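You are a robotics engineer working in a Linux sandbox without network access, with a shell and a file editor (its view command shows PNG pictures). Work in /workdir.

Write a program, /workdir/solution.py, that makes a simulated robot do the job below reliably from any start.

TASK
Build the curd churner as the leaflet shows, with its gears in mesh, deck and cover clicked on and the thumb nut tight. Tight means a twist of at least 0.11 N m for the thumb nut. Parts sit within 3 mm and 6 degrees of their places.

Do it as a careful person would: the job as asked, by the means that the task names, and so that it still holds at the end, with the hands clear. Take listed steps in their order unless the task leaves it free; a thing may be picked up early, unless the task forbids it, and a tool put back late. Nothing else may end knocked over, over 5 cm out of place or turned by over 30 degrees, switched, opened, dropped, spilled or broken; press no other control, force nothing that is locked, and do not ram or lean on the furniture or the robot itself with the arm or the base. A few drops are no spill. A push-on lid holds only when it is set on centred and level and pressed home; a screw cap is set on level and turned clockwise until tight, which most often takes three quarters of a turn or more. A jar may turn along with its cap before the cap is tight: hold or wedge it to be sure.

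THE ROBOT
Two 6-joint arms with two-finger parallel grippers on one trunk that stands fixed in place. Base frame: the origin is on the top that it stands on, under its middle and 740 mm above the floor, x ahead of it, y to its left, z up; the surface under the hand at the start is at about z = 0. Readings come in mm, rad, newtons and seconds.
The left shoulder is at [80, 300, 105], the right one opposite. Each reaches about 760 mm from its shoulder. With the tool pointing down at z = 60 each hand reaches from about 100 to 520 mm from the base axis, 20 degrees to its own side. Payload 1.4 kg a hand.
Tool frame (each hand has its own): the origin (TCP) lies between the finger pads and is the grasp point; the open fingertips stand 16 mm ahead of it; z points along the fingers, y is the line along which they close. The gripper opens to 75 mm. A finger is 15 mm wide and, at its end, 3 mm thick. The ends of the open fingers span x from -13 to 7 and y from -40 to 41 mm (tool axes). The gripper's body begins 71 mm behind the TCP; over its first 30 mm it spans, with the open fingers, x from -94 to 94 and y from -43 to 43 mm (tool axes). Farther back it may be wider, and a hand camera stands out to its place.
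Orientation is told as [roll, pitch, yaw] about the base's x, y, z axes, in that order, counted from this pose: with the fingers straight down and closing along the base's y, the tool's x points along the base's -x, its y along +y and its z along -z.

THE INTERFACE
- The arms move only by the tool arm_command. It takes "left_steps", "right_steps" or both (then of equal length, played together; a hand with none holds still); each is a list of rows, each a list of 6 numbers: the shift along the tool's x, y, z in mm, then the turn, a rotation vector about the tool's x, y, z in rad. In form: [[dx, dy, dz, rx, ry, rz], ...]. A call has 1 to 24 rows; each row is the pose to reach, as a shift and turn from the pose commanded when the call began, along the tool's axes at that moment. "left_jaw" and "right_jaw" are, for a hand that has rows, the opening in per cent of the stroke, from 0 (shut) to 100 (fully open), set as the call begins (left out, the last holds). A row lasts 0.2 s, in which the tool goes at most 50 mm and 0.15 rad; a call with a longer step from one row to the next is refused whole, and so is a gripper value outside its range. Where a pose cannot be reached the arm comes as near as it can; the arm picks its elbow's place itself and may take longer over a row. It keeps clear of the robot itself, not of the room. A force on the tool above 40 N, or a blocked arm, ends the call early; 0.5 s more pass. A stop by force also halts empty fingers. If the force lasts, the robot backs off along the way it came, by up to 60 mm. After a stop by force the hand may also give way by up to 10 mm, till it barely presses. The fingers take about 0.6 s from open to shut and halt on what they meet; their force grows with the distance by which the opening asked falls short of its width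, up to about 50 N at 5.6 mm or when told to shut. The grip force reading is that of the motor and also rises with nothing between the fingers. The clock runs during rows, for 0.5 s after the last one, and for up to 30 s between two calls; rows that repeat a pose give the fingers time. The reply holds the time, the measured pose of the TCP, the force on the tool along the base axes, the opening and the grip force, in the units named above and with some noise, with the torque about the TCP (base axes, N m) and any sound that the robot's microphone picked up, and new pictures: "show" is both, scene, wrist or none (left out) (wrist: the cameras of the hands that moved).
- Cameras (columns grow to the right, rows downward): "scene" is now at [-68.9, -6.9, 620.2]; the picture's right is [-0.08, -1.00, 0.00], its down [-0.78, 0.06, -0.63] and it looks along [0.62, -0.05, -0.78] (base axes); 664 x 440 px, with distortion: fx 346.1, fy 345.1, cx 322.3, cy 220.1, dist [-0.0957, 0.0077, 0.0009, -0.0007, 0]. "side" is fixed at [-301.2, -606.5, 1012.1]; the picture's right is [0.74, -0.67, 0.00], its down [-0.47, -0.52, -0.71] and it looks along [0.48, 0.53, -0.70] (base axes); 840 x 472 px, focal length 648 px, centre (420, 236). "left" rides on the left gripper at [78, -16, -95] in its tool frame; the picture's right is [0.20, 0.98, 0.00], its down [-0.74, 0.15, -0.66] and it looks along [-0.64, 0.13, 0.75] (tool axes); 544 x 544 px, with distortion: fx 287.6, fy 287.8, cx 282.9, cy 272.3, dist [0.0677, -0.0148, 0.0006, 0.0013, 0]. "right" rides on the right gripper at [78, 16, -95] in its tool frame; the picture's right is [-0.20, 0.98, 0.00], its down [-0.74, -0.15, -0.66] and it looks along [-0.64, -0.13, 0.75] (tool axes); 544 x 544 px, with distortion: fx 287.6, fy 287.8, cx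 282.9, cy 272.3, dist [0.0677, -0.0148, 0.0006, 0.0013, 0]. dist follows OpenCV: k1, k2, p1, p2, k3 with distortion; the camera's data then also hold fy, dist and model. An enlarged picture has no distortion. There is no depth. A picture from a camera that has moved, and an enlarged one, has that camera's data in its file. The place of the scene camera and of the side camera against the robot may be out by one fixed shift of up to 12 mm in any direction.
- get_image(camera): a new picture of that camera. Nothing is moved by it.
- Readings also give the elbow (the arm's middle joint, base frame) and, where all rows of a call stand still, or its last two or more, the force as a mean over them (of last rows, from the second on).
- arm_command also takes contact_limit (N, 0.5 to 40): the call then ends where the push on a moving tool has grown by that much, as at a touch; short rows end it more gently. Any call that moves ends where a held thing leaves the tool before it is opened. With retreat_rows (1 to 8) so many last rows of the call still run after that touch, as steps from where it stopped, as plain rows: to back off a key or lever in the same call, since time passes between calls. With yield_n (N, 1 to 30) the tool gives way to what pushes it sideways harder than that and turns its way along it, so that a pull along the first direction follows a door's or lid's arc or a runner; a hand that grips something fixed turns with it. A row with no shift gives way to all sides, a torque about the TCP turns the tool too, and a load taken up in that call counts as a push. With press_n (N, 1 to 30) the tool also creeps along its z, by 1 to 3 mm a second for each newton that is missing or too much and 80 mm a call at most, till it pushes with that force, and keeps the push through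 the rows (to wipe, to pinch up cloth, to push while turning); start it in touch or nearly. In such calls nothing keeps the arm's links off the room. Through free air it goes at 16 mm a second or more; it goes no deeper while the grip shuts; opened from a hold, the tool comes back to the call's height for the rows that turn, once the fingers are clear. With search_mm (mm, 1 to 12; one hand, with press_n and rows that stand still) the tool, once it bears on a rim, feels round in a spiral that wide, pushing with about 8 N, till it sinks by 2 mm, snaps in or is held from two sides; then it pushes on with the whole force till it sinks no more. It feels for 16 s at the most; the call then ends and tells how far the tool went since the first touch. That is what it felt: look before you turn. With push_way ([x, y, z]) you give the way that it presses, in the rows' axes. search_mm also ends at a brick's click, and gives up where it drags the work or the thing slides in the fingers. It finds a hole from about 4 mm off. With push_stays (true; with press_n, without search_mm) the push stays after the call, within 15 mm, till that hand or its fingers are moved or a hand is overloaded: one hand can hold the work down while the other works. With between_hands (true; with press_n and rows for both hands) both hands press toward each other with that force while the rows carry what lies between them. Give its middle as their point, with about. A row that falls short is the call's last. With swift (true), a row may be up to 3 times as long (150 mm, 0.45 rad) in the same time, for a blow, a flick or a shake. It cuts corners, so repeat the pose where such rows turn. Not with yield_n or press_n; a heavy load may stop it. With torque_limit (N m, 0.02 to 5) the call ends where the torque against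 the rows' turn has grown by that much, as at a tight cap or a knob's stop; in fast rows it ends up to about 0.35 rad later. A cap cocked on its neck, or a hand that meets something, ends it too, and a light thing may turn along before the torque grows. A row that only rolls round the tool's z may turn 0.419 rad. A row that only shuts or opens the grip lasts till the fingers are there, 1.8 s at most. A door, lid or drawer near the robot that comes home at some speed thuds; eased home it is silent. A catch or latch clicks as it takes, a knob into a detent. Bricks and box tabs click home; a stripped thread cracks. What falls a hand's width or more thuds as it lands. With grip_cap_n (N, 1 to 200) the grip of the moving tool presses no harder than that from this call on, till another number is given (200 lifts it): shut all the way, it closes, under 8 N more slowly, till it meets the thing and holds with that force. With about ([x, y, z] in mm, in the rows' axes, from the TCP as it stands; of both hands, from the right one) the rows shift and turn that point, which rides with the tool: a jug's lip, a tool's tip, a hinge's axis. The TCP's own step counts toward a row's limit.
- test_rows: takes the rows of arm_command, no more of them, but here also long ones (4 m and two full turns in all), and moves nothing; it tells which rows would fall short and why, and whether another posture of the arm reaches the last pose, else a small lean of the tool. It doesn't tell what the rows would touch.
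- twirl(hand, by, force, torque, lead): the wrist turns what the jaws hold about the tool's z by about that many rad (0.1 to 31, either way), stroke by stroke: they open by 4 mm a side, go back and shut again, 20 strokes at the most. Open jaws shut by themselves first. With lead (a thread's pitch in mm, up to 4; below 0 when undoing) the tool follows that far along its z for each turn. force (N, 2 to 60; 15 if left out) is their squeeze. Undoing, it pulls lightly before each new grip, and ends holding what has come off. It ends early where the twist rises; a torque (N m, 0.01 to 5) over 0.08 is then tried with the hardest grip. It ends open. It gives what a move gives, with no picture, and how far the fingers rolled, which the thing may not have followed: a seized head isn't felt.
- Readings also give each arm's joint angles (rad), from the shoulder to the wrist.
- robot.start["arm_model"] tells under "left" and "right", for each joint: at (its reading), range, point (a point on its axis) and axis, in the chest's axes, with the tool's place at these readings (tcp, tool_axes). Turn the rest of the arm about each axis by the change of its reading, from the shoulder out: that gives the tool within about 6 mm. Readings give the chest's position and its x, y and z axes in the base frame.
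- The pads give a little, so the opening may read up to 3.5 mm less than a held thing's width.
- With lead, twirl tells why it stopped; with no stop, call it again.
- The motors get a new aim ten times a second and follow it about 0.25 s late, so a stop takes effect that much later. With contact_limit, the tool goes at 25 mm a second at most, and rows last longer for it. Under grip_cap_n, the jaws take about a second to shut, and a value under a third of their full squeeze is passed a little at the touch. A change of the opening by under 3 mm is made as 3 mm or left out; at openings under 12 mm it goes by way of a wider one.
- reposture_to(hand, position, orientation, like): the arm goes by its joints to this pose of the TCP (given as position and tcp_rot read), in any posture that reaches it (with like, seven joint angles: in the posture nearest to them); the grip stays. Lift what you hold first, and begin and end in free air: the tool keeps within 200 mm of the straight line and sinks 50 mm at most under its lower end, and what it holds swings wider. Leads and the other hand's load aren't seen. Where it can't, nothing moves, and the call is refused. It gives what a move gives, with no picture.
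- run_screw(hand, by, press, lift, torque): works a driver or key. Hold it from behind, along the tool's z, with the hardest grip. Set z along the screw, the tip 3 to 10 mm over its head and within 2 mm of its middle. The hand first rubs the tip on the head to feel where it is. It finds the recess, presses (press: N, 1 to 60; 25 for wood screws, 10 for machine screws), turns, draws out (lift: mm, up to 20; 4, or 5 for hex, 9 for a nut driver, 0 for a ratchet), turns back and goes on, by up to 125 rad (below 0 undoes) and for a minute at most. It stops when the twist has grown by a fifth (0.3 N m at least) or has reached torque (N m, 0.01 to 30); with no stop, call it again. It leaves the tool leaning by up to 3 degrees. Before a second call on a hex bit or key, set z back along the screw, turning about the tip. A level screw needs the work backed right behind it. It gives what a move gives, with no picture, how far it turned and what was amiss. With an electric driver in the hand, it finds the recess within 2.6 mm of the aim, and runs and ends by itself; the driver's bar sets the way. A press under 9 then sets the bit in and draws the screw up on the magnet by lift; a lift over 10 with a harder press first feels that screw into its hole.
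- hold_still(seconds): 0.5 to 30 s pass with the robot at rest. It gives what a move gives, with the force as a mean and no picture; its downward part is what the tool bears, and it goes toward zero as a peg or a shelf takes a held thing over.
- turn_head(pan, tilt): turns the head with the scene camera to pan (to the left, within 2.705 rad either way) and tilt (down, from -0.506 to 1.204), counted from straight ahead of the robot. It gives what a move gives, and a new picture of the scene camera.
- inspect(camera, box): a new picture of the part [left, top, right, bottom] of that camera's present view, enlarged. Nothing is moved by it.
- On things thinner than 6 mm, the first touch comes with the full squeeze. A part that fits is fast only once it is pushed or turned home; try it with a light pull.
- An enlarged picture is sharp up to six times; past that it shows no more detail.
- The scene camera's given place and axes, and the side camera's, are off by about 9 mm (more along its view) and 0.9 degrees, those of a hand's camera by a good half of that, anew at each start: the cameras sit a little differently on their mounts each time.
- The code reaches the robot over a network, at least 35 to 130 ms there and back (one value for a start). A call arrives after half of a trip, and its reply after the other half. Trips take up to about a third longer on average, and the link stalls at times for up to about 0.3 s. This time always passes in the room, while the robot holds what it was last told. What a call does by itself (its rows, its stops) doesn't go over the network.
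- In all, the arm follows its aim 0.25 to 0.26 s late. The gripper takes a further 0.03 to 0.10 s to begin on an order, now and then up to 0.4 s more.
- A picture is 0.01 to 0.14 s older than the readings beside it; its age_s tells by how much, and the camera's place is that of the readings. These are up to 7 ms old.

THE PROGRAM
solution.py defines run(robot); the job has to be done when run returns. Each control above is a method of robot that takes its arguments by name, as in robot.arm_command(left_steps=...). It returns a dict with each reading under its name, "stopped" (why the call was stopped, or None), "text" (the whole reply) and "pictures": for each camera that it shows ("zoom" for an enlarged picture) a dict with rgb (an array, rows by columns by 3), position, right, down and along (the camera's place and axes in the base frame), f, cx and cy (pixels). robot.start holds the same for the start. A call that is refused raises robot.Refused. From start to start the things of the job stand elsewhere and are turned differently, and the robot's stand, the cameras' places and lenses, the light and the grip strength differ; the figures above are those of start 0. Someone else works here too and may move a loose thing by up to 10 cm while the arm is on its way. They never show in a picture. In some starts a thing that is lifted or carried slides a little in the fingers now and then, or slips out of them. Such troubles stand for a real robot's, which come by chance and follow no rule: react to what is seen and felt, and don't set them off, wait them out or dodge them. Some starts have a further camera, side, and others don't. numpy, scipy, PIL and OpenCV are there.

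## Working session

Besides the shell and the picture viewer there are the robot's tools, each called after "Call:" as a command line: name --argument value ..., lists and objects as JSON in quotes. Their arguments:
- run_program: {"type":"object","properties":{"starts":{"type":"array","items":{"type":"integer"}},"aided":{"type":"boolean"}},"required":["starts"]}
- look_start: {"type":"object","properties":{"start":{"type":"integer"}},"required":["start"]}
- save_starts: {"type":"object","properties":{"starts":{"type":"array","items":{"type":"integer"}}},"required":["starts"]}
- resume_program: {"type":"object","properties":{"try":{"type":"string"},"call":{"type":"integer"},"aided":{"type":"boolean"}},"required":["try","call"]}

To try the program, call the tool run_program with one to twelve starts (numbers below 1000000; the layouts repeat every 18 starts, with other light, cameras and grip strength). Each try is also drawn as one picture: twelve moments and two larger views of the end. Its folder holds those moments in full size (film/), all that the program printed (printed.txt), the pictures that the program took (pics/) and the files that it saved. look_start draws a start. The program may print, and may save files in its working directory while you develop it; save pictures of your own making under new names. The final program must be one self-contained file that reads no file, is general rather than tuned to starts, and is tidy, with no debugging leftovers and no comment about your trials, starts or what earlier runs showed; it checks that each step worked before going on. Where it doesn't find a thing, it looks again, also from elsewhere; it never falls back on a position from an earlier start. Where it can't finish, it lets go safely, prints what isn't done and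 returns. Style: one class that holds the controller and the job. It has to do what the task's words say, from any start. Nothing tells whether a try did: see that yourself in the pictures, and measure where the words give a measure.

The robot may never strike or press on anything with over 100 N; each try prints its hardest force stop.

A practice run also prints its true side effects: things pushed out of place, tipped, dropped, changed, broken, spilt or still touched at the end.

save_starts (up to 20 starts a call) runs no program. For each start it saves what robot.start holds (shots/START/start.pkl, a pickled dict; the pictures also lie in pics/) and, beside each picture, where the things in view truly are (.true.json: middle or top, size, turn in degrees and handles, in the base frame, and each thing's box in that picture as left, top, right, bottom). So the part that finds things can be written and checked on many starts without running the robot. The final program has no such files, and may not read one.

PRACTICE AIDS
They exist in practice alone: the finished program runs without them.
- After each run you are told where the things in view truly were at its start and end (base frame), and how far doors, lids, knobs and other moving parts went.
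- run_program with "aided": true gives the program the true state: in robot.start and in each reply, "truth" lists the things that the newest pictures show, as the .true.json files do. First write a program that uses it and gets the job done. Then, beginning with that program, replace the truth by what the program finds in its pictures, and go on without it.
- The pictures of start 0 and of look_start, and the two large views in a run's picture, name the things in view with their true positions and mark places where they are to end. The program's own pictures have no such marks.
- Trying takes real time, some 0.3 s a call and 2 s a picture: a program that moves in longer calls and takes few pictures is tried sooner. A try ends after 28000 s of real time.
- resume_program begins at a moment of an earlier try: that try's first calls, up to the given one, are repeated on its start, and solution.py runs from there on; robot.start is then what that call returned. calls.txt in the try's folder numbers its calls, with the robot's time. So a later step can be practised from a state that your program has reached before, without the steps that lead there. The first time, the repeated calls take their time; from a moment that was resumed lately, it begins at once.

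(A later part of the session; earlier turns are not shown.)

Call:
run_program --starts '[232,233,234,235,236,237,238,239,240,241,242,243]'

```text
start 232: the program ran to its end; ended at 1038 s after 607 calls; force stops 0; side effects: none; picture: runs/059_start232/film.png
truly, at the start (base frame, mm): churner beater middle [198.0, 139.0, 42.0], turned 101.0 degrees; small gear middle [199.0, 284.0, 9.0], turned 156.0 degrees; churner beater middle [259.0, 255.0, 51.0], turned -157.0 degrees; small gear middle [200.0, 56.0, 9.0], turned 32.0 degrees; big gear middle [217.0, -192.0, 30.0], turned -64.0 degrees; churner crank middle [216.0, 422.0, 22.0], turned -126.0 degrees; gear deck middle [389.0, 311.0, 43.0], turned 179.0 degrees; gear cover middle [391.0, -91.0, 18.0], turned -148.0 degrees; thumb nut middle [386.0, -243.0, 17.0], turned 41.0 degrees; churner jar middle [345.0, 90.0, 44.0], turned -90.0 degrees; churner work board middle [375.0, 90.0, 12.0], turned -90.0 degrees; purple stock tumbler middle [680.0, -375.0, 45.0], turned 90.0 degrees; churner leaflet middle [646.0, 86.0, 133.0], turned -90.0 degrees; red stock tumbler middle [675.0, -460.0, 45.0], turned 90.0 degrees; blue stock tumbler middle [585.0, 625.0, 45.0], turned 90.0 degrees; yellow stock tumbler middle [685.0, 555.0, 45.0], turned 90.0 degrees
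truly, at the end (base frame, mm): churner beater middle [328.0, 103.0, 58.0], turned 84.0 degrees; small gear middle [328.0, 103.0, 92.0], turned 89.0 degrees; churner beater middle [364.0, 104.0, 58.0], turned 149.0 degrees; small gear middle [364.0, 104.0, 92.0], turned 62.0 degrees; big gear middle [347.0, 70.0, 106.0], turned 31.0 degrees; churner crank middle [348.0, 45.0, 131.0], turned -87.0 degrees; gear deck middle [346.0, 83.0, 107.0], turned -88.0 degrees; gear cover middle [346.0, 83.0, 108.0], turned -89.0 degrees; thumb nut middle [347.0, 69.0, 137.0], turned 93.0 degrees
Trying again: the cover is not where it was.
The churner is built and its thumb nut is tight.

start 233: the program ran to its end; ended at 966 s after 573 calls; force stops 0; side effects: none; picture: runs/059_start233/film.png
truly, at the start (base frame, mm): churner beater middle [258.0, 289.0, 51.0], turned -93.0 degrees; small gear middle [161.0, -37.0, 9.0], turned 167.0 degrees; churner beater middle [154.0, 55.0, 42.0], turned 55.0 degrees; small gear middle [247.0, 126.0, 18.0], turned -4.0 degrees; big gear middle [212.0, -200.0, 32.0], turned -178.0 degrees; churner crank middle [154.0, 275.0, 15.0], turned -79.0 degrees; gear deck middle [355.0, 237.0, 43.0], turned 113.0 degrees; gear cover middle [364.0, -150.0, 18.0], turned 88.0 degrees; thumb nut middle [353.0, -302.0, 17.0], turned 92.0 degrees; purple stock tumbler middle [630.0, -425.0, 45.0], turned 90.0 degrees; churner work board middle [325.0, 40.0, 12.0], turned -90.0 degrees; churner jar middle [295.0, 40.0, 44.0], turned -90.0 degrees; blue stock tumbler middle [535.0, 575.0, 45.0], turned 90.0 degrees; churner leaflet middle [598.0, 40.0, 133.0], turned -90.0 degrees; red stock tumbler middle [625.0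, -510.0, 45.0], turned 90.0 degrees; yellow stock tumbler middle [635.0, 505.0, 45.0], turned 90.0 degrees
truly, at the end (base frame, mm): churner beater middle [309.0, 56.0, 58.0], turned -160.0 degrees; small gear middle [309.0, 56.0, 92.0], turned 109.0 degrees; churner beater middle [273.0, 54.0, 58.0], turned 45.0 degrees; small gear middle [273.0, 55.0, 92.0], turned 43.0 degrees; big gear middle [293.0, 21.0, 106.0], turned 151.0 degrees; churner crank middle [293.0, -4.0, 131.0], turned -90.0 degrees; gear deck middle [292.0, 35.0, 107.0], turned -87.0 degrees; gear cover middle [292.0, 35.0, 108.0], turned -86.0 degrees; thumb nut middle [292.0, 21.0, 137.0], turned 156.0 degrees
The churner is built and its thumb nut is tight.

start 234: the program ran to its end; ended at 948 s after 579 calls; force stops 0; side effects: none; picture: runs/059_start234/film.png
truly, at the start (base frame, mm): churner beater middle [257.0, 190.0, 51.0], turned 103.0 degrees; small gear middle [216.0, -131.0, 14.0], turned -146.0 degrees; churner beater middle [276.0, 260.0, 51.0], turned 71.0 degrees; small gear middle [210.0, -4.0, 9.0], turned -151.0 degrees; big gear middle [308.0, -275.0, 32.0], turned -134.0 degrees; churner crank middle [295.0, 344.0, 24.0], turned 93.0 degrees; gear deck middle [464.0, 263.0, 43.0], turned 75.0 degrees; gear cover middle [378.0, -132.0, 18.0], turned -174.0 degrees; thumb nut middle [423.0, -295.0, 17.0], turned -177.0 degrees; churner jar middle [345.0, 40.0, 44.0], turned -90.0 degrees; churner work board middle [375.0, 40.0, 12.0], turned -90.0 degrees; purple stock tumbler middle [680.0, -425.0, 45.0], turned 90.0 degrees; blue stock tumbler middle [585.0, 575.0, 45.0], turned 90.0 degrees; churner leaflet middle [652.0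, -38.0, 133.0], turned -90.0 degrees; red stock tumbler middle [675.0, -510.0, 45.0], turned 90.0 degrees; yellow stock tumbler middle [685.0, 505.0, 45.0], turned 90.0 degrees
truly, at the end (base frame, mm): churner beater middle [363.0, 57.0, 58.0], turned 47.0 degrees; small gear middle [327.0, 57.0, 92.0], turned 12.0 degrees; churner beater middle [327.0, 57.0, 58.0], turned 12.0 degrees; small gear middle [363.0, 57.0, 92.0], turned -133.0 degrees; big gear middle [345.0, 23.0, 106.0], turned -90.0 degrees; churner crank middle [344.0, -2.0, 131.0], turned -92.0 degrees; gear deck middle [345.0, 37.0, 107.0], turned -90.0 degrees; gear cover middle [345.0, 37.0, 108.0], turned -90.0 degrees; thumb nut middle [345.0, 23.0, 137.0], turned -132.0 degrees
The churner is built and its thumb nut is tight.

start 235: the program ran to its end; ended at 938 s after 568 calls; force stops 0; side effects: none; picture: runs/059_start235/film.png
truly, at the start (base frame, mm): churner beater middle [286.0, 263.0, 51.0], turned 52.0 degrees; small gear middle [212.0, -103.0, 13.0], turned 63.0 degrees; churner beater middle [227.0, 7.0, 51.0], turned 138.0 degrees; small gear middle [210.0, -318.0, 9.0], turned -63.0 degrees; big gear middle [201.0, -232.0, 27.0], turned -39.0 degrees; churner crank middle [186.0, 205.0, 15.0], turned -58.0 degrees; gear deck middle [466.0, -39.0, 43.0], turned 93.0 degrees; gear cover middle [467.0, -204.0, 18.0], turned 6.0 degrees; thumb nut middle [480.0, -292.0, 17.0], turned 130.0 degrees; churner jar middle [345.0, -10.0, 44.0], turned -90.0 degrees; blue stock tumbler middle [585.0, 525.0, 45.0], turned 90.0 degrees; churner work board middle [375.0, -10.0, 12.0], turned -90.0 degrees; yellow stock tumbler middle [685.0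, 455.0, 45.0], turned 90.0 degrees; purple stock tumbler middle [680.0, -475.0, 45.0], turned 90.0 degrees; churner leaflet middle [645.0, -37.0, 133.0], turned -88.0 degrees; green stock tumbler middle [670.0, 540.0, 45.0], turned 90.0 degrees
truly, at the end (base frame, mm): churner beater middle [367.0, 6.0, 58.0], turned -13.0 degrees; small gear middle [367.0, 5.0, 92.0], turned 169.0 degrees; churner beater middle [331.0, 6.0, 58.0], turned 103.0 degrees; small gear middle [331.0, 6.0, 92.0], turned -76.0 degrees; big gear middle [349.0, -29.0, 106.0], turned 32.0 degrees; churner crank middle [349.0, -54.0, 131.0], turned -90.0 degrees; gear deck middle [348.0, -15.0, 107.0], turned -90.0 degrees; gear cover middle [348.0, -15.0, 108.0], turned -90.0 degrees; thumb nut middle [348.0, -29.0, 137.0], turned -180.0 degrees
The churner is built and its thumb nut is tight.

start 236: the program ran to its end; ended at 1127 s after 644 calls; force stops 0; side effects: none; picture: runs/059_start236/film.png
truly, at the start (base frame, mm): churner beater middle [148.0, 363.0, 12.0], turned 119.0 degrees; small gear middle [236.0, -207.0, 18.0], turned 30.0 degrees; churner beater middle [232.0, 435.0, 51.0], turned 140.0 degrees; small gear middle [299.0, -261.0, 18.0], turned -144.0 degrees; big gear middle [208.0, -58.0, 28.0], turned 45.0 degrees; churner crank middle [233.0, 142.0, 24.0], turned 45.0 degrees; gear deck middle [458.0, 258.0, 43.0], turned -111.0 degrees; gear cover middle [475.0, -2.0, 18.0], turned -104.0 degrees; thumb nut middle [362.0, -170.0, 17.0], turned 178.0 degrees; churner jar middle [345.0, 90.0, 44.0], turned -90.0 degrees; churner work board middle [375.0, 90.0, 12.0], turned -90.0 degrees; purple stock tumbler middle [680.0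, -375.0, 45.0], turned 90.0 degrees; churner leaflet middle [648.0, 90.0, 133.0], turned -90.0 degrees; red stock tumbler middle [675.0, -460.0, 45.0], turned 90.0 degrees; blue stock tumbler middle [585.0, 625.0, 45.0], turned 90.0 degrees; yellow stock tumbler middle [685.0, 555.0, 45.0], turned 90.0 degrees
truly, at the end (base frame, mm): churner beater middle [329.0, 109.0, 58.0], turned 11.0 degrees; small gear middle [364.0, 109.0, 92.0], turned 102.0 degrees; churner beater middle [364.0, 109.0, 58.0], turned 16.0 degrees; small gear middle [329.0, 109.0, 92.0], turned -84.0 degrees; big gear middle [347.0, 74.0, 106.0], turned 150.0 degrees; churner crank middle [346.0, 49.0, 131.0], turned -92.0 degrees; gear deck middle [346.0, 89.0, 107.0], turned -90.0 degrees; gear cover middle [346.0, 89.0, 108.0], turned -90.0 degrees; thumb nut middle [346.0, 75.0, 137.0], turned -149.0 degrees
The churner is built and its thumb nut is tight.

start 237: the program ran to its end; ended at 1018 s after 625 calls; force stops 0; side effects: none; picture: runs/059_start237/film.png
truly, at the start (base frame, mm): churner beater middle [150.0, 149.0, 12.0], turned 54.0 degrees; small gear middle [229.0, -276.0, 18.0], turned -115.0 degrees; churner beater middle [149.0, 239.0, 16.0], turned -93.0 degrees; small gear middle [261.0, -53.0, 18.0], turned -94.0 degrees; big gear middle [231.0, -201.0, 32.0], turned -161.0 degrees; churner crank middle [301.0, 244.0, 24.0], turned 177.0 degrees; gear deck middle [472.0, 98.0, 43.0], turned 12.0 degrees; gear cover middle [431.0, -210.0, 18.0], turned -80.0 degrees; thumb nut middle [357.0, -319.0, 17.0], turned 26.0 degrees; churner jar middle [345.0, -10.0, 44.0], turned -90.0 degrees; blue stock tumbler middle [585.0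, 525.0, 45.0], turned 90.0 degrees; churner work board middle [375.0, -10.0, 12.0], turned -90.0 degrees; yellow stock tumbler middle [685.0, 455.0, 45.0], turned 90.0 degrees; purple stock tumbler middle [680.0, -475.0, 45.0], turned 90.0 degrees; green stock tumbler middle [670.0, 540.0, 45.0], turned 90.0 degrees; churner leaflet middle [648.0, -10.0, 133.0], turned -90.0 degrees
truly, at the end (base frame, mm): churner beater middle [365.0, 7.0, 58.0], turned -132.0 degrees; small gear middle [365.0, 7.0, 92.0], turned -132.0 degrees; churner beater middle [329.0, 7.0, 58.0], turned 103.0 degrees; small gear middle [329.0, 7.0, 92.0], turned -77.0 degrees; big gear middle [347.0, -27.0, 106.0], turned -146.0 degrees; churner crank middle [348.0, -52.0, 131.0], turned -88.0 degrees; gear deck middle [347.0, -13.0, 107.0], turned -90.0 degrees; gear cover middle [347.0, -13.0, 108.0], turned -90.0 degrees; thumb nut middle [347.0, -27.0, 137.0], turned 71.0 degrees
The churner is built and its thumb nut is tight.

start 238: the program ran to its end; ended at 1083 s after 639 calls; force stops 0; side effects: none; picture: runs/059_start238/film.png
truly, at the start (base frame, mm): churner beater middle [96.0, 84.0, 12.0], turned 81.0 degrees; small gear middle [221.0, 172.0, 18.0], turned -143.0 degrees; churner beater middle [252.0, 488.0, 12.0], turned 179.0 degrees; small gear middle [147.0, -177.0, 9.0], turned -175.0 degrees; big gear middle [177.0, 9.0, 32.0], turned 12.0 degrees; churner crank middle [209.0, 363.0, 24.0], turned 178.0 degrees; gear deck middle [376.0, 252.0, 43.0], turned 73.0 degrees; gear cover middle [410.0, -93.0, 18.0], turned -72.0 degrees; thumb nut middle [383.0, -213.0, 17.0], turned -151.0 degrees; purple stock tumbler middle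 [630.0, -425.0, 45.0], turned 90.0 degrees; churner work board middle [325.0, 40.0, 12.0], turned -90.0 degrees; churner jar middle [295.0, 40.0, 44.0], turned -90.0 degrees; churner leaflet middle [597.0, 67.0, 133.0], turned -91.0 degrees; blue stock tumbler middle [535.0, 575.0, 45.0], turned 90.0 degrees; red stock tumbler middle [625.0, -510.0, 45.0], turned 90.0 degrees; yellow stock tumbler middle [635.0, 505.0, 45.0], turned 90.0 degrees
truly, at the end (base frame, mm): churner beater middle [278.0, 54.0, 58.0], turned 102.0 degrees; small gear middle [314.0, 54.0, 92.0], turned -165.0 degrees; churner beater middle [314.0, 54.0, 58.0], turned 16.0 degrees; small gear middle [278.0, 55.0, 92.0], turned -78.0 degrees; big gear middle [295.0, 20.0, 106.0], turned 31.0 degrees; churner crank middle [294.0, -5.0, 131.0], turned -91.0 degrees; gear deck middle [295.0, 34.0, 107.0], turned -91.0 degrees; gear cover middle [295.0, 34.0, 108.0], turned -91.0 degrees; thumb nut middle [295.0, 20.0, 137.0], turned -123.0 degrees
Trying again: the crank is not where it was.
The churner is built and its thumb nut is tight.

start 239: the program ran to its end; ended at 996 s after 622 calls; force stops 0; side effects: none; picture: runs/059_start239/film.png
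truly, at the start (base frame, mm): churner beater middle [242.0, 272.0, 51.0], turned -122.0 degrees; small gear middle [234.0, -253.0, 18.0], turned -54.0 degrees; churner beater middle [248.0, 94.0, 51.0], turned 28.0 degrees; small gear middle [297.0, -354.0, 18.0], turned -119.0 degrees; big gear middle [200.0, -33.0, 27.0], turned 124.0 degrees; churner crank middle [200.0, 189.0, 15.0], turned -109.0 degrees; gear deck middle [472.0, -57.0, 43.0], turned 107.0 degrees; gear cover middle [403.0, -214.0, 18.0], turned 86.0 degrees; thumb nut middle [487.0, -250.0, 17.0], turned 171.0 degrees; churner jar middle [345.0, -10.0, 44.0], turned -90.0 degrees; blue stock tumbler middle [585.0, 525.0, 45.0], turned 90.0 degrees; churner work board middle [375.0, -10.0, 12.0], turned -90.0 degrees; yellow stock tumbler middle [685.0, 455.0, 45.0], turned 90.0 degrees; purple stock tumbler middle [680.0, -475.0, 45.0], turned 90.0 degrees; green stock tumbler middle [670.0, 540.0, 45.0], turned 90.0 degrees; churner leaflet middle [650.0, -3.0, 133.0], turned -90.0 degrees
truly, at the end (base frame, mm): churner beater middle [329.0, 8.0, 58.0], turned 162.0 degrees; small gear middle [329.0, 8.0, 92.0], turned -17.0 degrees; churner beater middle [365.0, 8.0, 58.0], turned -13.0 degrees; small gear middle [365.0, 8.0, 92.0], turned -12.0 degrees; big gear middle [347.0, -26.0, 106.0], turned 32.0 degrees; churner crank middle [347.0, -52.0, 131.0], turned -90.0 degrees; gear deck middle [347.0, -12.0, 107.0], turned -91.0 degrees; gear cover middle [347.0, -12.0, 108.0], turned -90.0 degrees; thumb nut middle [346.0, -26.0, 137.0], turned -157.0 degrees
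Trying again: stopped in row 5 (right hand): the held thing left the tool; the commanded pose is now the measured one.
The churner is built and its thumb nut is tight.

start 240: the program ran to its end; ended at 967 s after 596 calls; force stops 0; side effects: none; picture: runs/059_start240/film.png
truly, at the start (base frame, mm): churner beater middle [235.0, -100.0, 51.0], turned -60.0 degrees; small gear middle [310.0, -366.0, 18.0], turned 56.0 degrees; churner beater middle [248.0, 269.0, 51.0], turned -117.0 degrees; small gear middle [217.0, -235.0, 14.0], turned 61.0 degrees; big gear middle [229.0, -340.0, 32.0], turned 86.0 degrees; churner crank middle [293.0, 362.0, 24.0], turned -34.0 degrees; gear deck middle [467.0, 153.0, 43.0], turned 77.0 degrees; gear cover middle [464.0, -223.0, 18.0], turned 9.0 degrees; thumb nut middle [476.0, -358.0, 17.0], turned -52.0 degrees; churner jar middle [345.0, -10.0, 44.0], turned -90.0 degrees; blue stock tumbler middle [585.0, 525.0, 45.0], turned 90.0 degrees; churner work board middle [375.0, -10.0, 12.0], turned -90.0 degrees; yellow stock tumbler middle [685.0, 455.0, 45.0], turned 90.0 degrees; purple stock tumbler middle [680.0, -475.0, 45.0], turned 90.0 degrees; green stock tumbler middle [670.0, 540.0, 45.0], turned 90.0 degrees; churner leaflet middle [648.0, -10.0, 133.0], turned -90.0 degrees
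truly, at the end (base frame, mm): churner beater middle [327.0, 4.0, 58.0], turned -19.0 degrees; small gear middle [363.0, 3.0, 92.0], turned 72.0 degrees; churner beater middle [363.0, 3.0, 58.0], turned 165.0 degrees; small gear middle [327.0, 4.0, 92.0], turned -23.0 degrees; big gear middle [344.0, -31.0, 106.0], turned 147.0 degrees; churner crank middle [343.0, -56.0, 131.0], turned -91.0 degrees; gear deck middle [344.0, -17.0, 107.0], turned -92.0 degrees; gear cover middle [344.0, -17.0, 108.0], turned -92.0 degrees; thumb nut middle [344.0, -31.0, 137.0], turned -24.0 degrees
The churner is built and its thumb nut is tight.

start 241: the program ran to its end; ended at 1015 s after 611 calls; force stops 0; side effects: none; picture: runs/059_start241/film.png
truly, at the start (base frame, mm): churner beater middle [154.0, 70.0, 12.0], turned -93.0 degrees; small gear middle [195.0, -157.0, 9.0], turned 101.0 degrees; churner beater middle [303.0, 313.0, 51.0], turned -120.0 degrees; small gear middle [242.0, -328.0, 18.0], turned 106.0 degrees; big gear middle [185.0, -73.0, 23.0], turned -42.0 degrees; churner crank middle [192.0, 222.0, 15.0], turned 54.0 degrees; gear deck middle [425.0, 160.0, 43.0], turned -90.0 degrees; gear cover middle [408.0, -174.0, 18.0], turned 29.0 degrees; thumb nut middle [459.0, -304.0, 17.0], turned -56.0 degrees; churner jar middle [345.0, -10.0, 44.0], turned -90.0 degrees; blue stock tumbler middle [585.0, 525.0, 45.0], turned 90.0 degrees; churner work board middle [375.0, -10.0, 12.0], turned -90.0 degrees; yellow stock tumbler middle [685.0, 455.0, 45.0], turned 90.0 degrees; purple stock tumbler middle [680.0, -475.0, 45.0], turned 90.0 degrees; green stock tumbler middle [670.0, 540.0, 45.0], turned 90.0 degrees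; churner leaflet middle [646.0, 4.0, 133.0], turned -92.0 degrees
truly, at the end (base frame, mm): churner beater middle [329.0, 9.0, 58.0], turned -77.0 degrees; small gear middle [364.0, 9.0, 92.0], turned 168.0 degrees; churner beater middle [365.0, 9.0, 58.0], turned 168.0 degrees; small gear middle [328.0, 9.0, 92.0], turned 103.0 degrees; big gear middle [347.0, -25.0, 106.0], turned -90.0 degrees; churner crank middle [346.0, -51.0, 131.0], turned -92.0 degrees; gear deck middle [347.0, -11.0, 107.0], turned -90.0 degrees; gear cover middle [347.0, -11.0, 108.0], turned -90.0 degrees; thumb nut middle [347.0, -25.0, 137.0], turned -9.0 degrees
Trying again: the deck is not where it was.
The churner is built and its thumb nut is tight.

start 242: the program ran to its end; ended at 1003 s after 590 calls; force stops 0; side effects: none; picture: runs/059_start242/film.png
truly, at the start (base frame, mm): churner beater middle [261.0, 103.0, 51.0], turned 46.0 degrees; small gear middle [235.0, 188.0, 18.0], turned 163.0 degrees; churner beater middle [239.0, 394.0, 51.0], turned 47.0 degrees; small gear middle [231.0, 35.0, 18.0], turned -132.0 degrees; big gear middle [244.0, -200.0, 32.0], turned 36.0 degrees; churner crank middle [210.0, 278.0, 21.0], turned -19.0 degrees; gear deck middle [342.0, 272.0, 43.0], turned 69.0 degrees; gear cover middle [374.0, -134.0, 18.0], turned -29.0 degrees; thumb nut middle [469.0, -247.0, 17.0], turned -50.0 degrees; churner jar middle [345.0, 90.0, 44.0], turned -90.0 degrees; churner work board middle [375.0, 90.0, 12.0], turned -90.0 degrees; purple stock tumbler middle [680.0, -375.0, 45.0], turned 90.0 degrees; churner leaflet middle [648.0, 90.0, 133.0], turned -90.0 degrees; red stock tumbler middle [675.0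, -460.0, 45.0], turned 90.0 degrees; blue stock tumbler middle [585.0, 625.0, 45.0], turned 90.0 degrees; yellow stock tumbler middle [685.0, 555.0, 45.0], turned 90.0 degrees
truly, at the end (base frame, mm): churner beater middle [327.0, 107.0, 58.0], turned 41.0 degrees; small gear middle [327.0, 107.0, 92.0], turned 126.0 degrees; churner beater middle [363.0, 106.0, 58.0], turned -75.0 degrees; small gear middle [363.0, 106.0, 92.0], turned -78.0 degrees; big gear middle [345.0, 72.0, 106.0], turned 93.0 degrees; churner crank middle [346.0, 47.0, 131.0], turned -89.0 degrees; gear deck middle [345.0, 87.0, 107.0], turned -91.0 degrees; gear cover middle [345.0, 87.0, 108.0], turned -91.0 degrees; thumb nut middle [345.0, 73.0, 137.0], turned 1.0 degrees
Trying again: the crank is not where it was.
The churner is built and its thumb nut is tight.

start 243: the program ran to its end; ended at 966 s after 586 calls; force stops 0; side effects: none; picture: runs/059_start243/film.png
truly, at the start (base frame, mm): churner beater middle [256.0, 30.0, 51.0], turned -143.0 degrees; small gear middle [250.0, 223.0, 18.0], turned 24.0 degrees; churner beater middle [257.0, 421.0, 51.0], turned 118.0 degrees; small gear middle [205.0, -135.0, 9.0], turned -95.0 degrees; big gear middle [229.0, -243.0, 32.0], turned -56.0 degrees; churner crank middle [189.0, 155.0, 15.0], turned 20.0 degrees; gear deck middle [413.0, 277.0, 43.0], turned -54.0 degrees; gear cover middle [454.0, -126.0, 18.0], turned -140.0 degrees; thumb nut middle [413.0, -305.0, 13.0], turned 25.0 degrees; churner jar middle [345.0, 90.0, 44.0], turned -90.0 degrees; churner work board middle [375.0, 90.0, 12.0], turned -90.0 degrees; purple stock tumbler middle [680.0, -375.0, 45.0], turned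 90.0 degrees; churner leaflet middle [652.0, 115.0, 133.0], turned -90.0 degrees; red stock tumbler middle [675.0, -460.0, 45.0], turned 90.0 degrees; blue stock tumbler middle [585.0, 625.0, 45.0], turned 90.0 degrees; yellow stock tumbler middle [685.0, 555.0, 45.0], turned 90.0 degrees
truly, at the end (base frame, mm): churner beater middle [328.0, 106.0, 58.0], turned -168.0 degrees; small gear middle [364.0, 106.0, 92.0], turned 74.0 degrees; churner beater middle [364.0, 106.0, 58.0], turned -15.0 degrees; small gear middle [328.0, 106.0, 92.0], turned -81.0 degrees; big gear middle [346.0, 72.0, 106.0], turned -88.0 degrees; churner crank middle [346.0, 47.0, 131.0], turned -90.0 degrees; gear deck middle [346.0, 86.0, 107.0], turned -91.0 degrees; gear cover middle [346.0, 86.0, 108.0], turned -90.0 degrees; thumb nut middle [346.0, 72.0, 137.0], turned -113.0 degrees
The churner is built and its thumb nut is tight.
```

```bash
cd /workdir && python - <<'E'
import glob, os, cv2, numpy as np, json
def calls(d):
    return [l.split() for l in open(d+'/calls.txt')]
for d in ('runs/058_start230','runs/059_start239'):
    L=calls(d)
    print(d,[ (l[0],l[1]) for l in L if l[3]=='reposture_to'], len(L))
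    print(sorted(os.listdir(d+'/pics'))[-6:])
E
python - <<'E'
import os
for d in ('runs/058_start230','runs/059_start239'):
    print([f for f in sorted(os.listdir(d+'/pics')) if f.endswith('png')][::6])
E
```

```text
runs/058_start230 [('1', '1.1'), ('6', '12.3'), ('393', '650.8'), ('647', '1063.1')] 698
['743_zoom.json', '743_zoom.png', '744_zoom.json', '744_zoom.png', '745_zoom.json', '745_zoom.png']
runs/059_start239 [('1', '1.1'), ('6', '12.4'), ('431', '650.7'), ('591', '950.1')] 622
['664_zoom.json', '664_zoom.png', '665_zoom.json', '665_zoom.png', '666_zoom.json', '666_zoom.png']
['000_left.png', '014_scene.png', '020_zoom.png', '044_zoom.png', '064_zoom.png', '080_zoom.png', '097_zoom.png', '106_zoom.png', '131_zoom.png', '140_zoom.png', '166_zoom.png', '186_zoom.png', '195_zoom.png', '208_zoom.png', '224_zoom.png', '234_zoom.png', '247_zoom.png', '261_zoom.png', '280_zoom.png', '296_zoom.png', '318_zoom.png', '335_zoom.png', '347_zoom.png', '367_zoom.png', '376_zoom.png', '391_zoom.png', '403_zoom.png', '428_zoom.png', '445_zoom.png', '453_zoom.png', '471_zoom.png', '479_zoom.png', '491_zoom.png', '509_zoom.png', '515_zoom.png', '527_zoom.png', '542_zoom.png', '560_zoom.png', '571_zoom.png', '589_zoom.png', '610_zoom.png', '633_zoom.png', '656_zoom.png', '679_zoom.png', '710_zoom.png', '719_zoom.png', '728_zoom.png', '744_zoom.png']
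['000_left.png', '014_scene.png', '020_zoom.png', '045_zoom.png', '066_zoom.png', '082_zoom.png', '100_zoom.png', '108_zoom.png', '124_zoom.png', '132_zoom.png', '150_zoom.png', '182_zoom.png', '202_zoom.png', '212_zoom.png', '231_zoom.png', '239_zoom.png', '257_zoom.png', '269_zoom.png', '281_zoom.png', '298_zoom.png', '314_zoom.png', '335_zoom.png', '353_zoom.png', '361_zoom.png', '374_zoom.png', '389_zoom.png', '406_zoom.png', '420_zoom.png', '431_zoom.png', '447_zoom.png', '453_zoom.png', '471_zoom.png', '486_zoom.png', '498_zoom.png', '515_zoom.png', '533_zoom.png', '541_zoom.png', '558_zoom.png', '578_zoom.png', '601_zoom.png', '624_zoom.png', '653_zoom.png', '663_zoom.png']
```

```bash
cd /workdir && python - <<'E'
import os, cv2, numpy as np
rows=[]
for d,lo,hi in (('runs/058_start230',388,432),('runs/059_start239',445,480)):
    fs=[f for f in sorted(os.listdir(d+'/pics')) if f.endswith('png') and lo<=int(f[:3])<=hi]
    print(d,fs)
    ims=[]
    for f in fs[:16]:
        im=cv2.resize(cv2.imread(d+'/pics/'+f),(170,150),interpolation=cv2.INTER_AREA)
        cv2.putText(im,f[:3],(2,14),0,0.5,(0,255,255),1); ims.append(im)
    ims+= [np.zeros((150,170,3),np.uint8)]*(16-len(ims))
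    rows+= [np.hstack(ims[:8]),np.hstack(ims[8:])]
ims=[]
for s in (234,237,239,243):
    d='runs/059_start%d'%s
    f=[f for f in sorted(os.listdir(d+'/pics')) if f.endswith('png')][-2]
    im=cv2.resize(cv2.imread(d+'/pics/'+f),(340,340),interpolation=cv2.INTER_AREA)
    cv2.putText(im,str(s),(2,14),0,0.5,(0,255,255),1); ims.append(im)
rows.append(np.hstack(ims))
cv2.imwrite('v/slips.png',np.vstack(rows))
E
```

```text
runs/058_start230 ['390_zoom.png', '391_zoom.png', '392_zoom.png', '393_zoom.png', '395_zoom.png', '396_zoom.png', '402_zoom.png', '403_zoom.png', '406_zoom.png', '407_zoom.png', '415_zoom.png', '424_zoom.png', '425_zoom.png', '428_zoom.png', '429_zoom.png']
runs/059_start239 ['445_zoom.png', '446_zoom.png', '447_zoom.png', '448_zoom.png', '449_zoom.png', '450_zoom.png', '451_zoom.png', '452_zoom.png', '453_zoom.png', '454_zoom.png', '462_zoom.png', '463_zoom.png', '466_zoom.png', '467_zoom.png', '471_zoom.png']
```

View /workdir/v/slips.png

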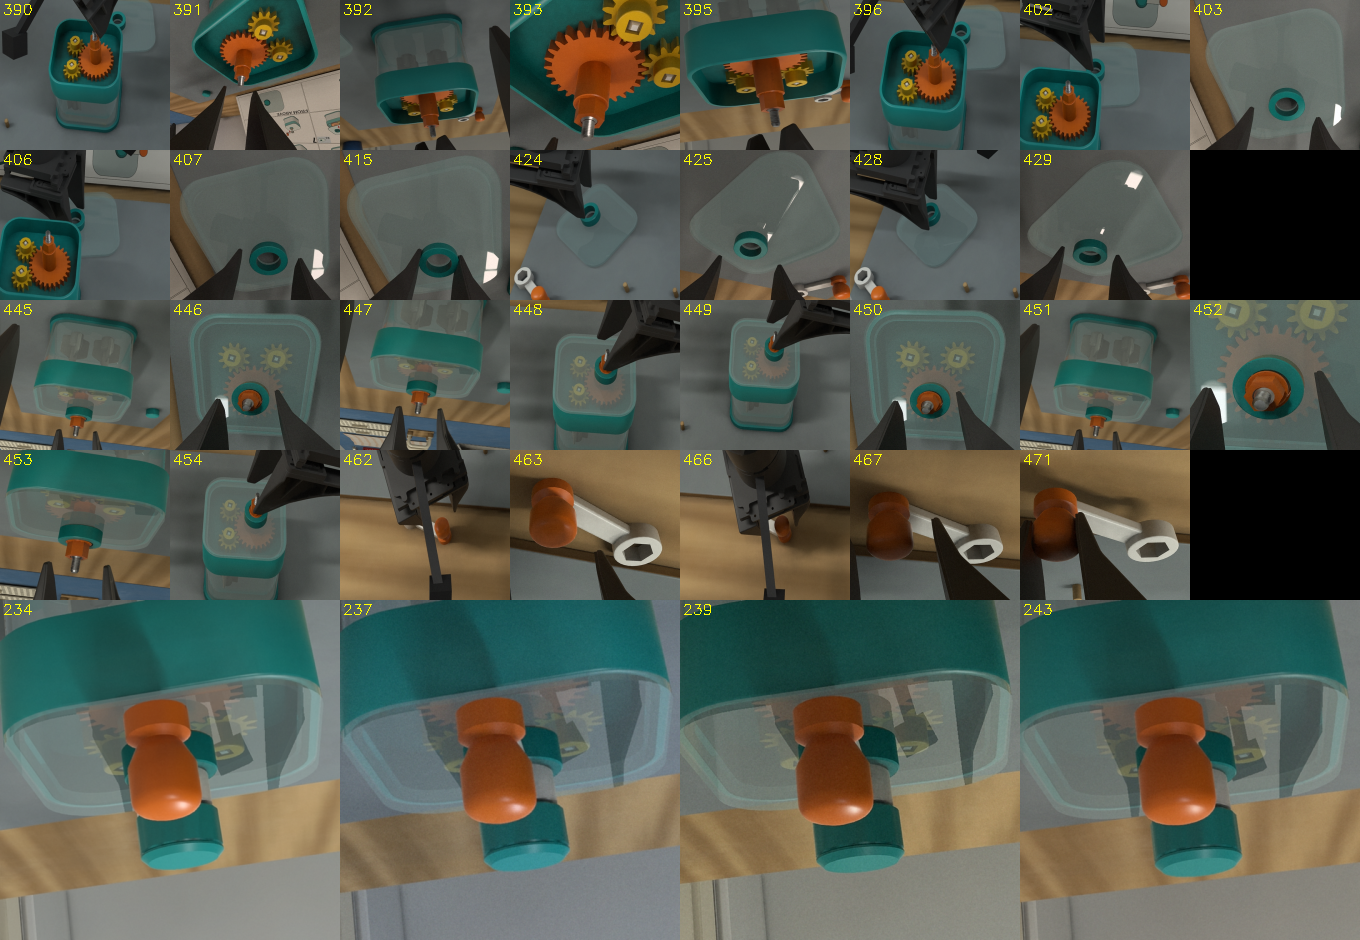

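```bash
cd /workdir && python - <<'E'
import os, cv2, numpy as np
d='runs/059_start239'
fs=[f for f in sorted(os.listdir(d+'/pics')) if f.endswith('png') and 467<=int(f[:3])<=510][:12]
ims=[]
for f in fs:
    im=cv2.resize(cv2.imread(d+'/pics/'+f),(200,180),interpolation=cv2.INTER_AREA)
    cv2.putText(im,f[:3],(2,14),0,0.5,(0,255,255),1); ims.append(im)
ims+= [np.zeros((180,200,3),np.uint8)]*(12-len(ims))
cv2.imwrite('v/slips2.png',np.vstack([np.hstack(ims[:6]),np.hstack(ims[6:])]))
E
sed -n 420,450p runs/059_start239/calls.txt | tr '\n' ';'; echo; cmp solution.py runs/059_start239/solution.py && cmp solution.py runs/058_start220/solution.py && echo same; grep -n -E "open\(|pickle|truth|imread|imwrite|np\.load|# dev" solution.py
```

```text
420 639.3 s inspect;421 639.5 s inspect;422 641.1 s arm_command;423 642.7 s arm_command;424 642.8 s inspect;425 643.0 s inspect;426 644.2 s arm_command;427 645.8 s arm_command;428 647.2 s arm_command;429 647.3 s inspect;430 649.9 s arm_command;431 650.7 s reposture_to;432 652.1 s arm_command;433 653.7 s arm_command;434 656.5 s arm_command;435 661.9 s arm_command;436 667.3 s arm_command;437 670.4 s arm_command;438 670.5 s inspect;439 670.6 s inspect;440 670.7 s inspect;441 670.8 s inspect;442 670.9 s inspect;443 671.0 s inspect;444 671.1 s inspect;445 671.2 s inspect;446 682.9 s arm_command;447 688.3 s arm_command;448 691.3 s arm_command;449 693.3 s arm_command;450 693.4 s inspect;
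same
```

View /workdir/v/slips2.png

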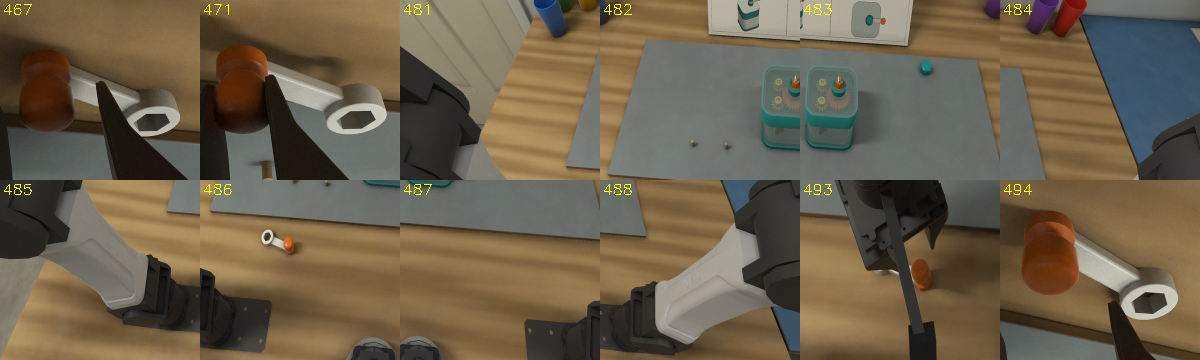

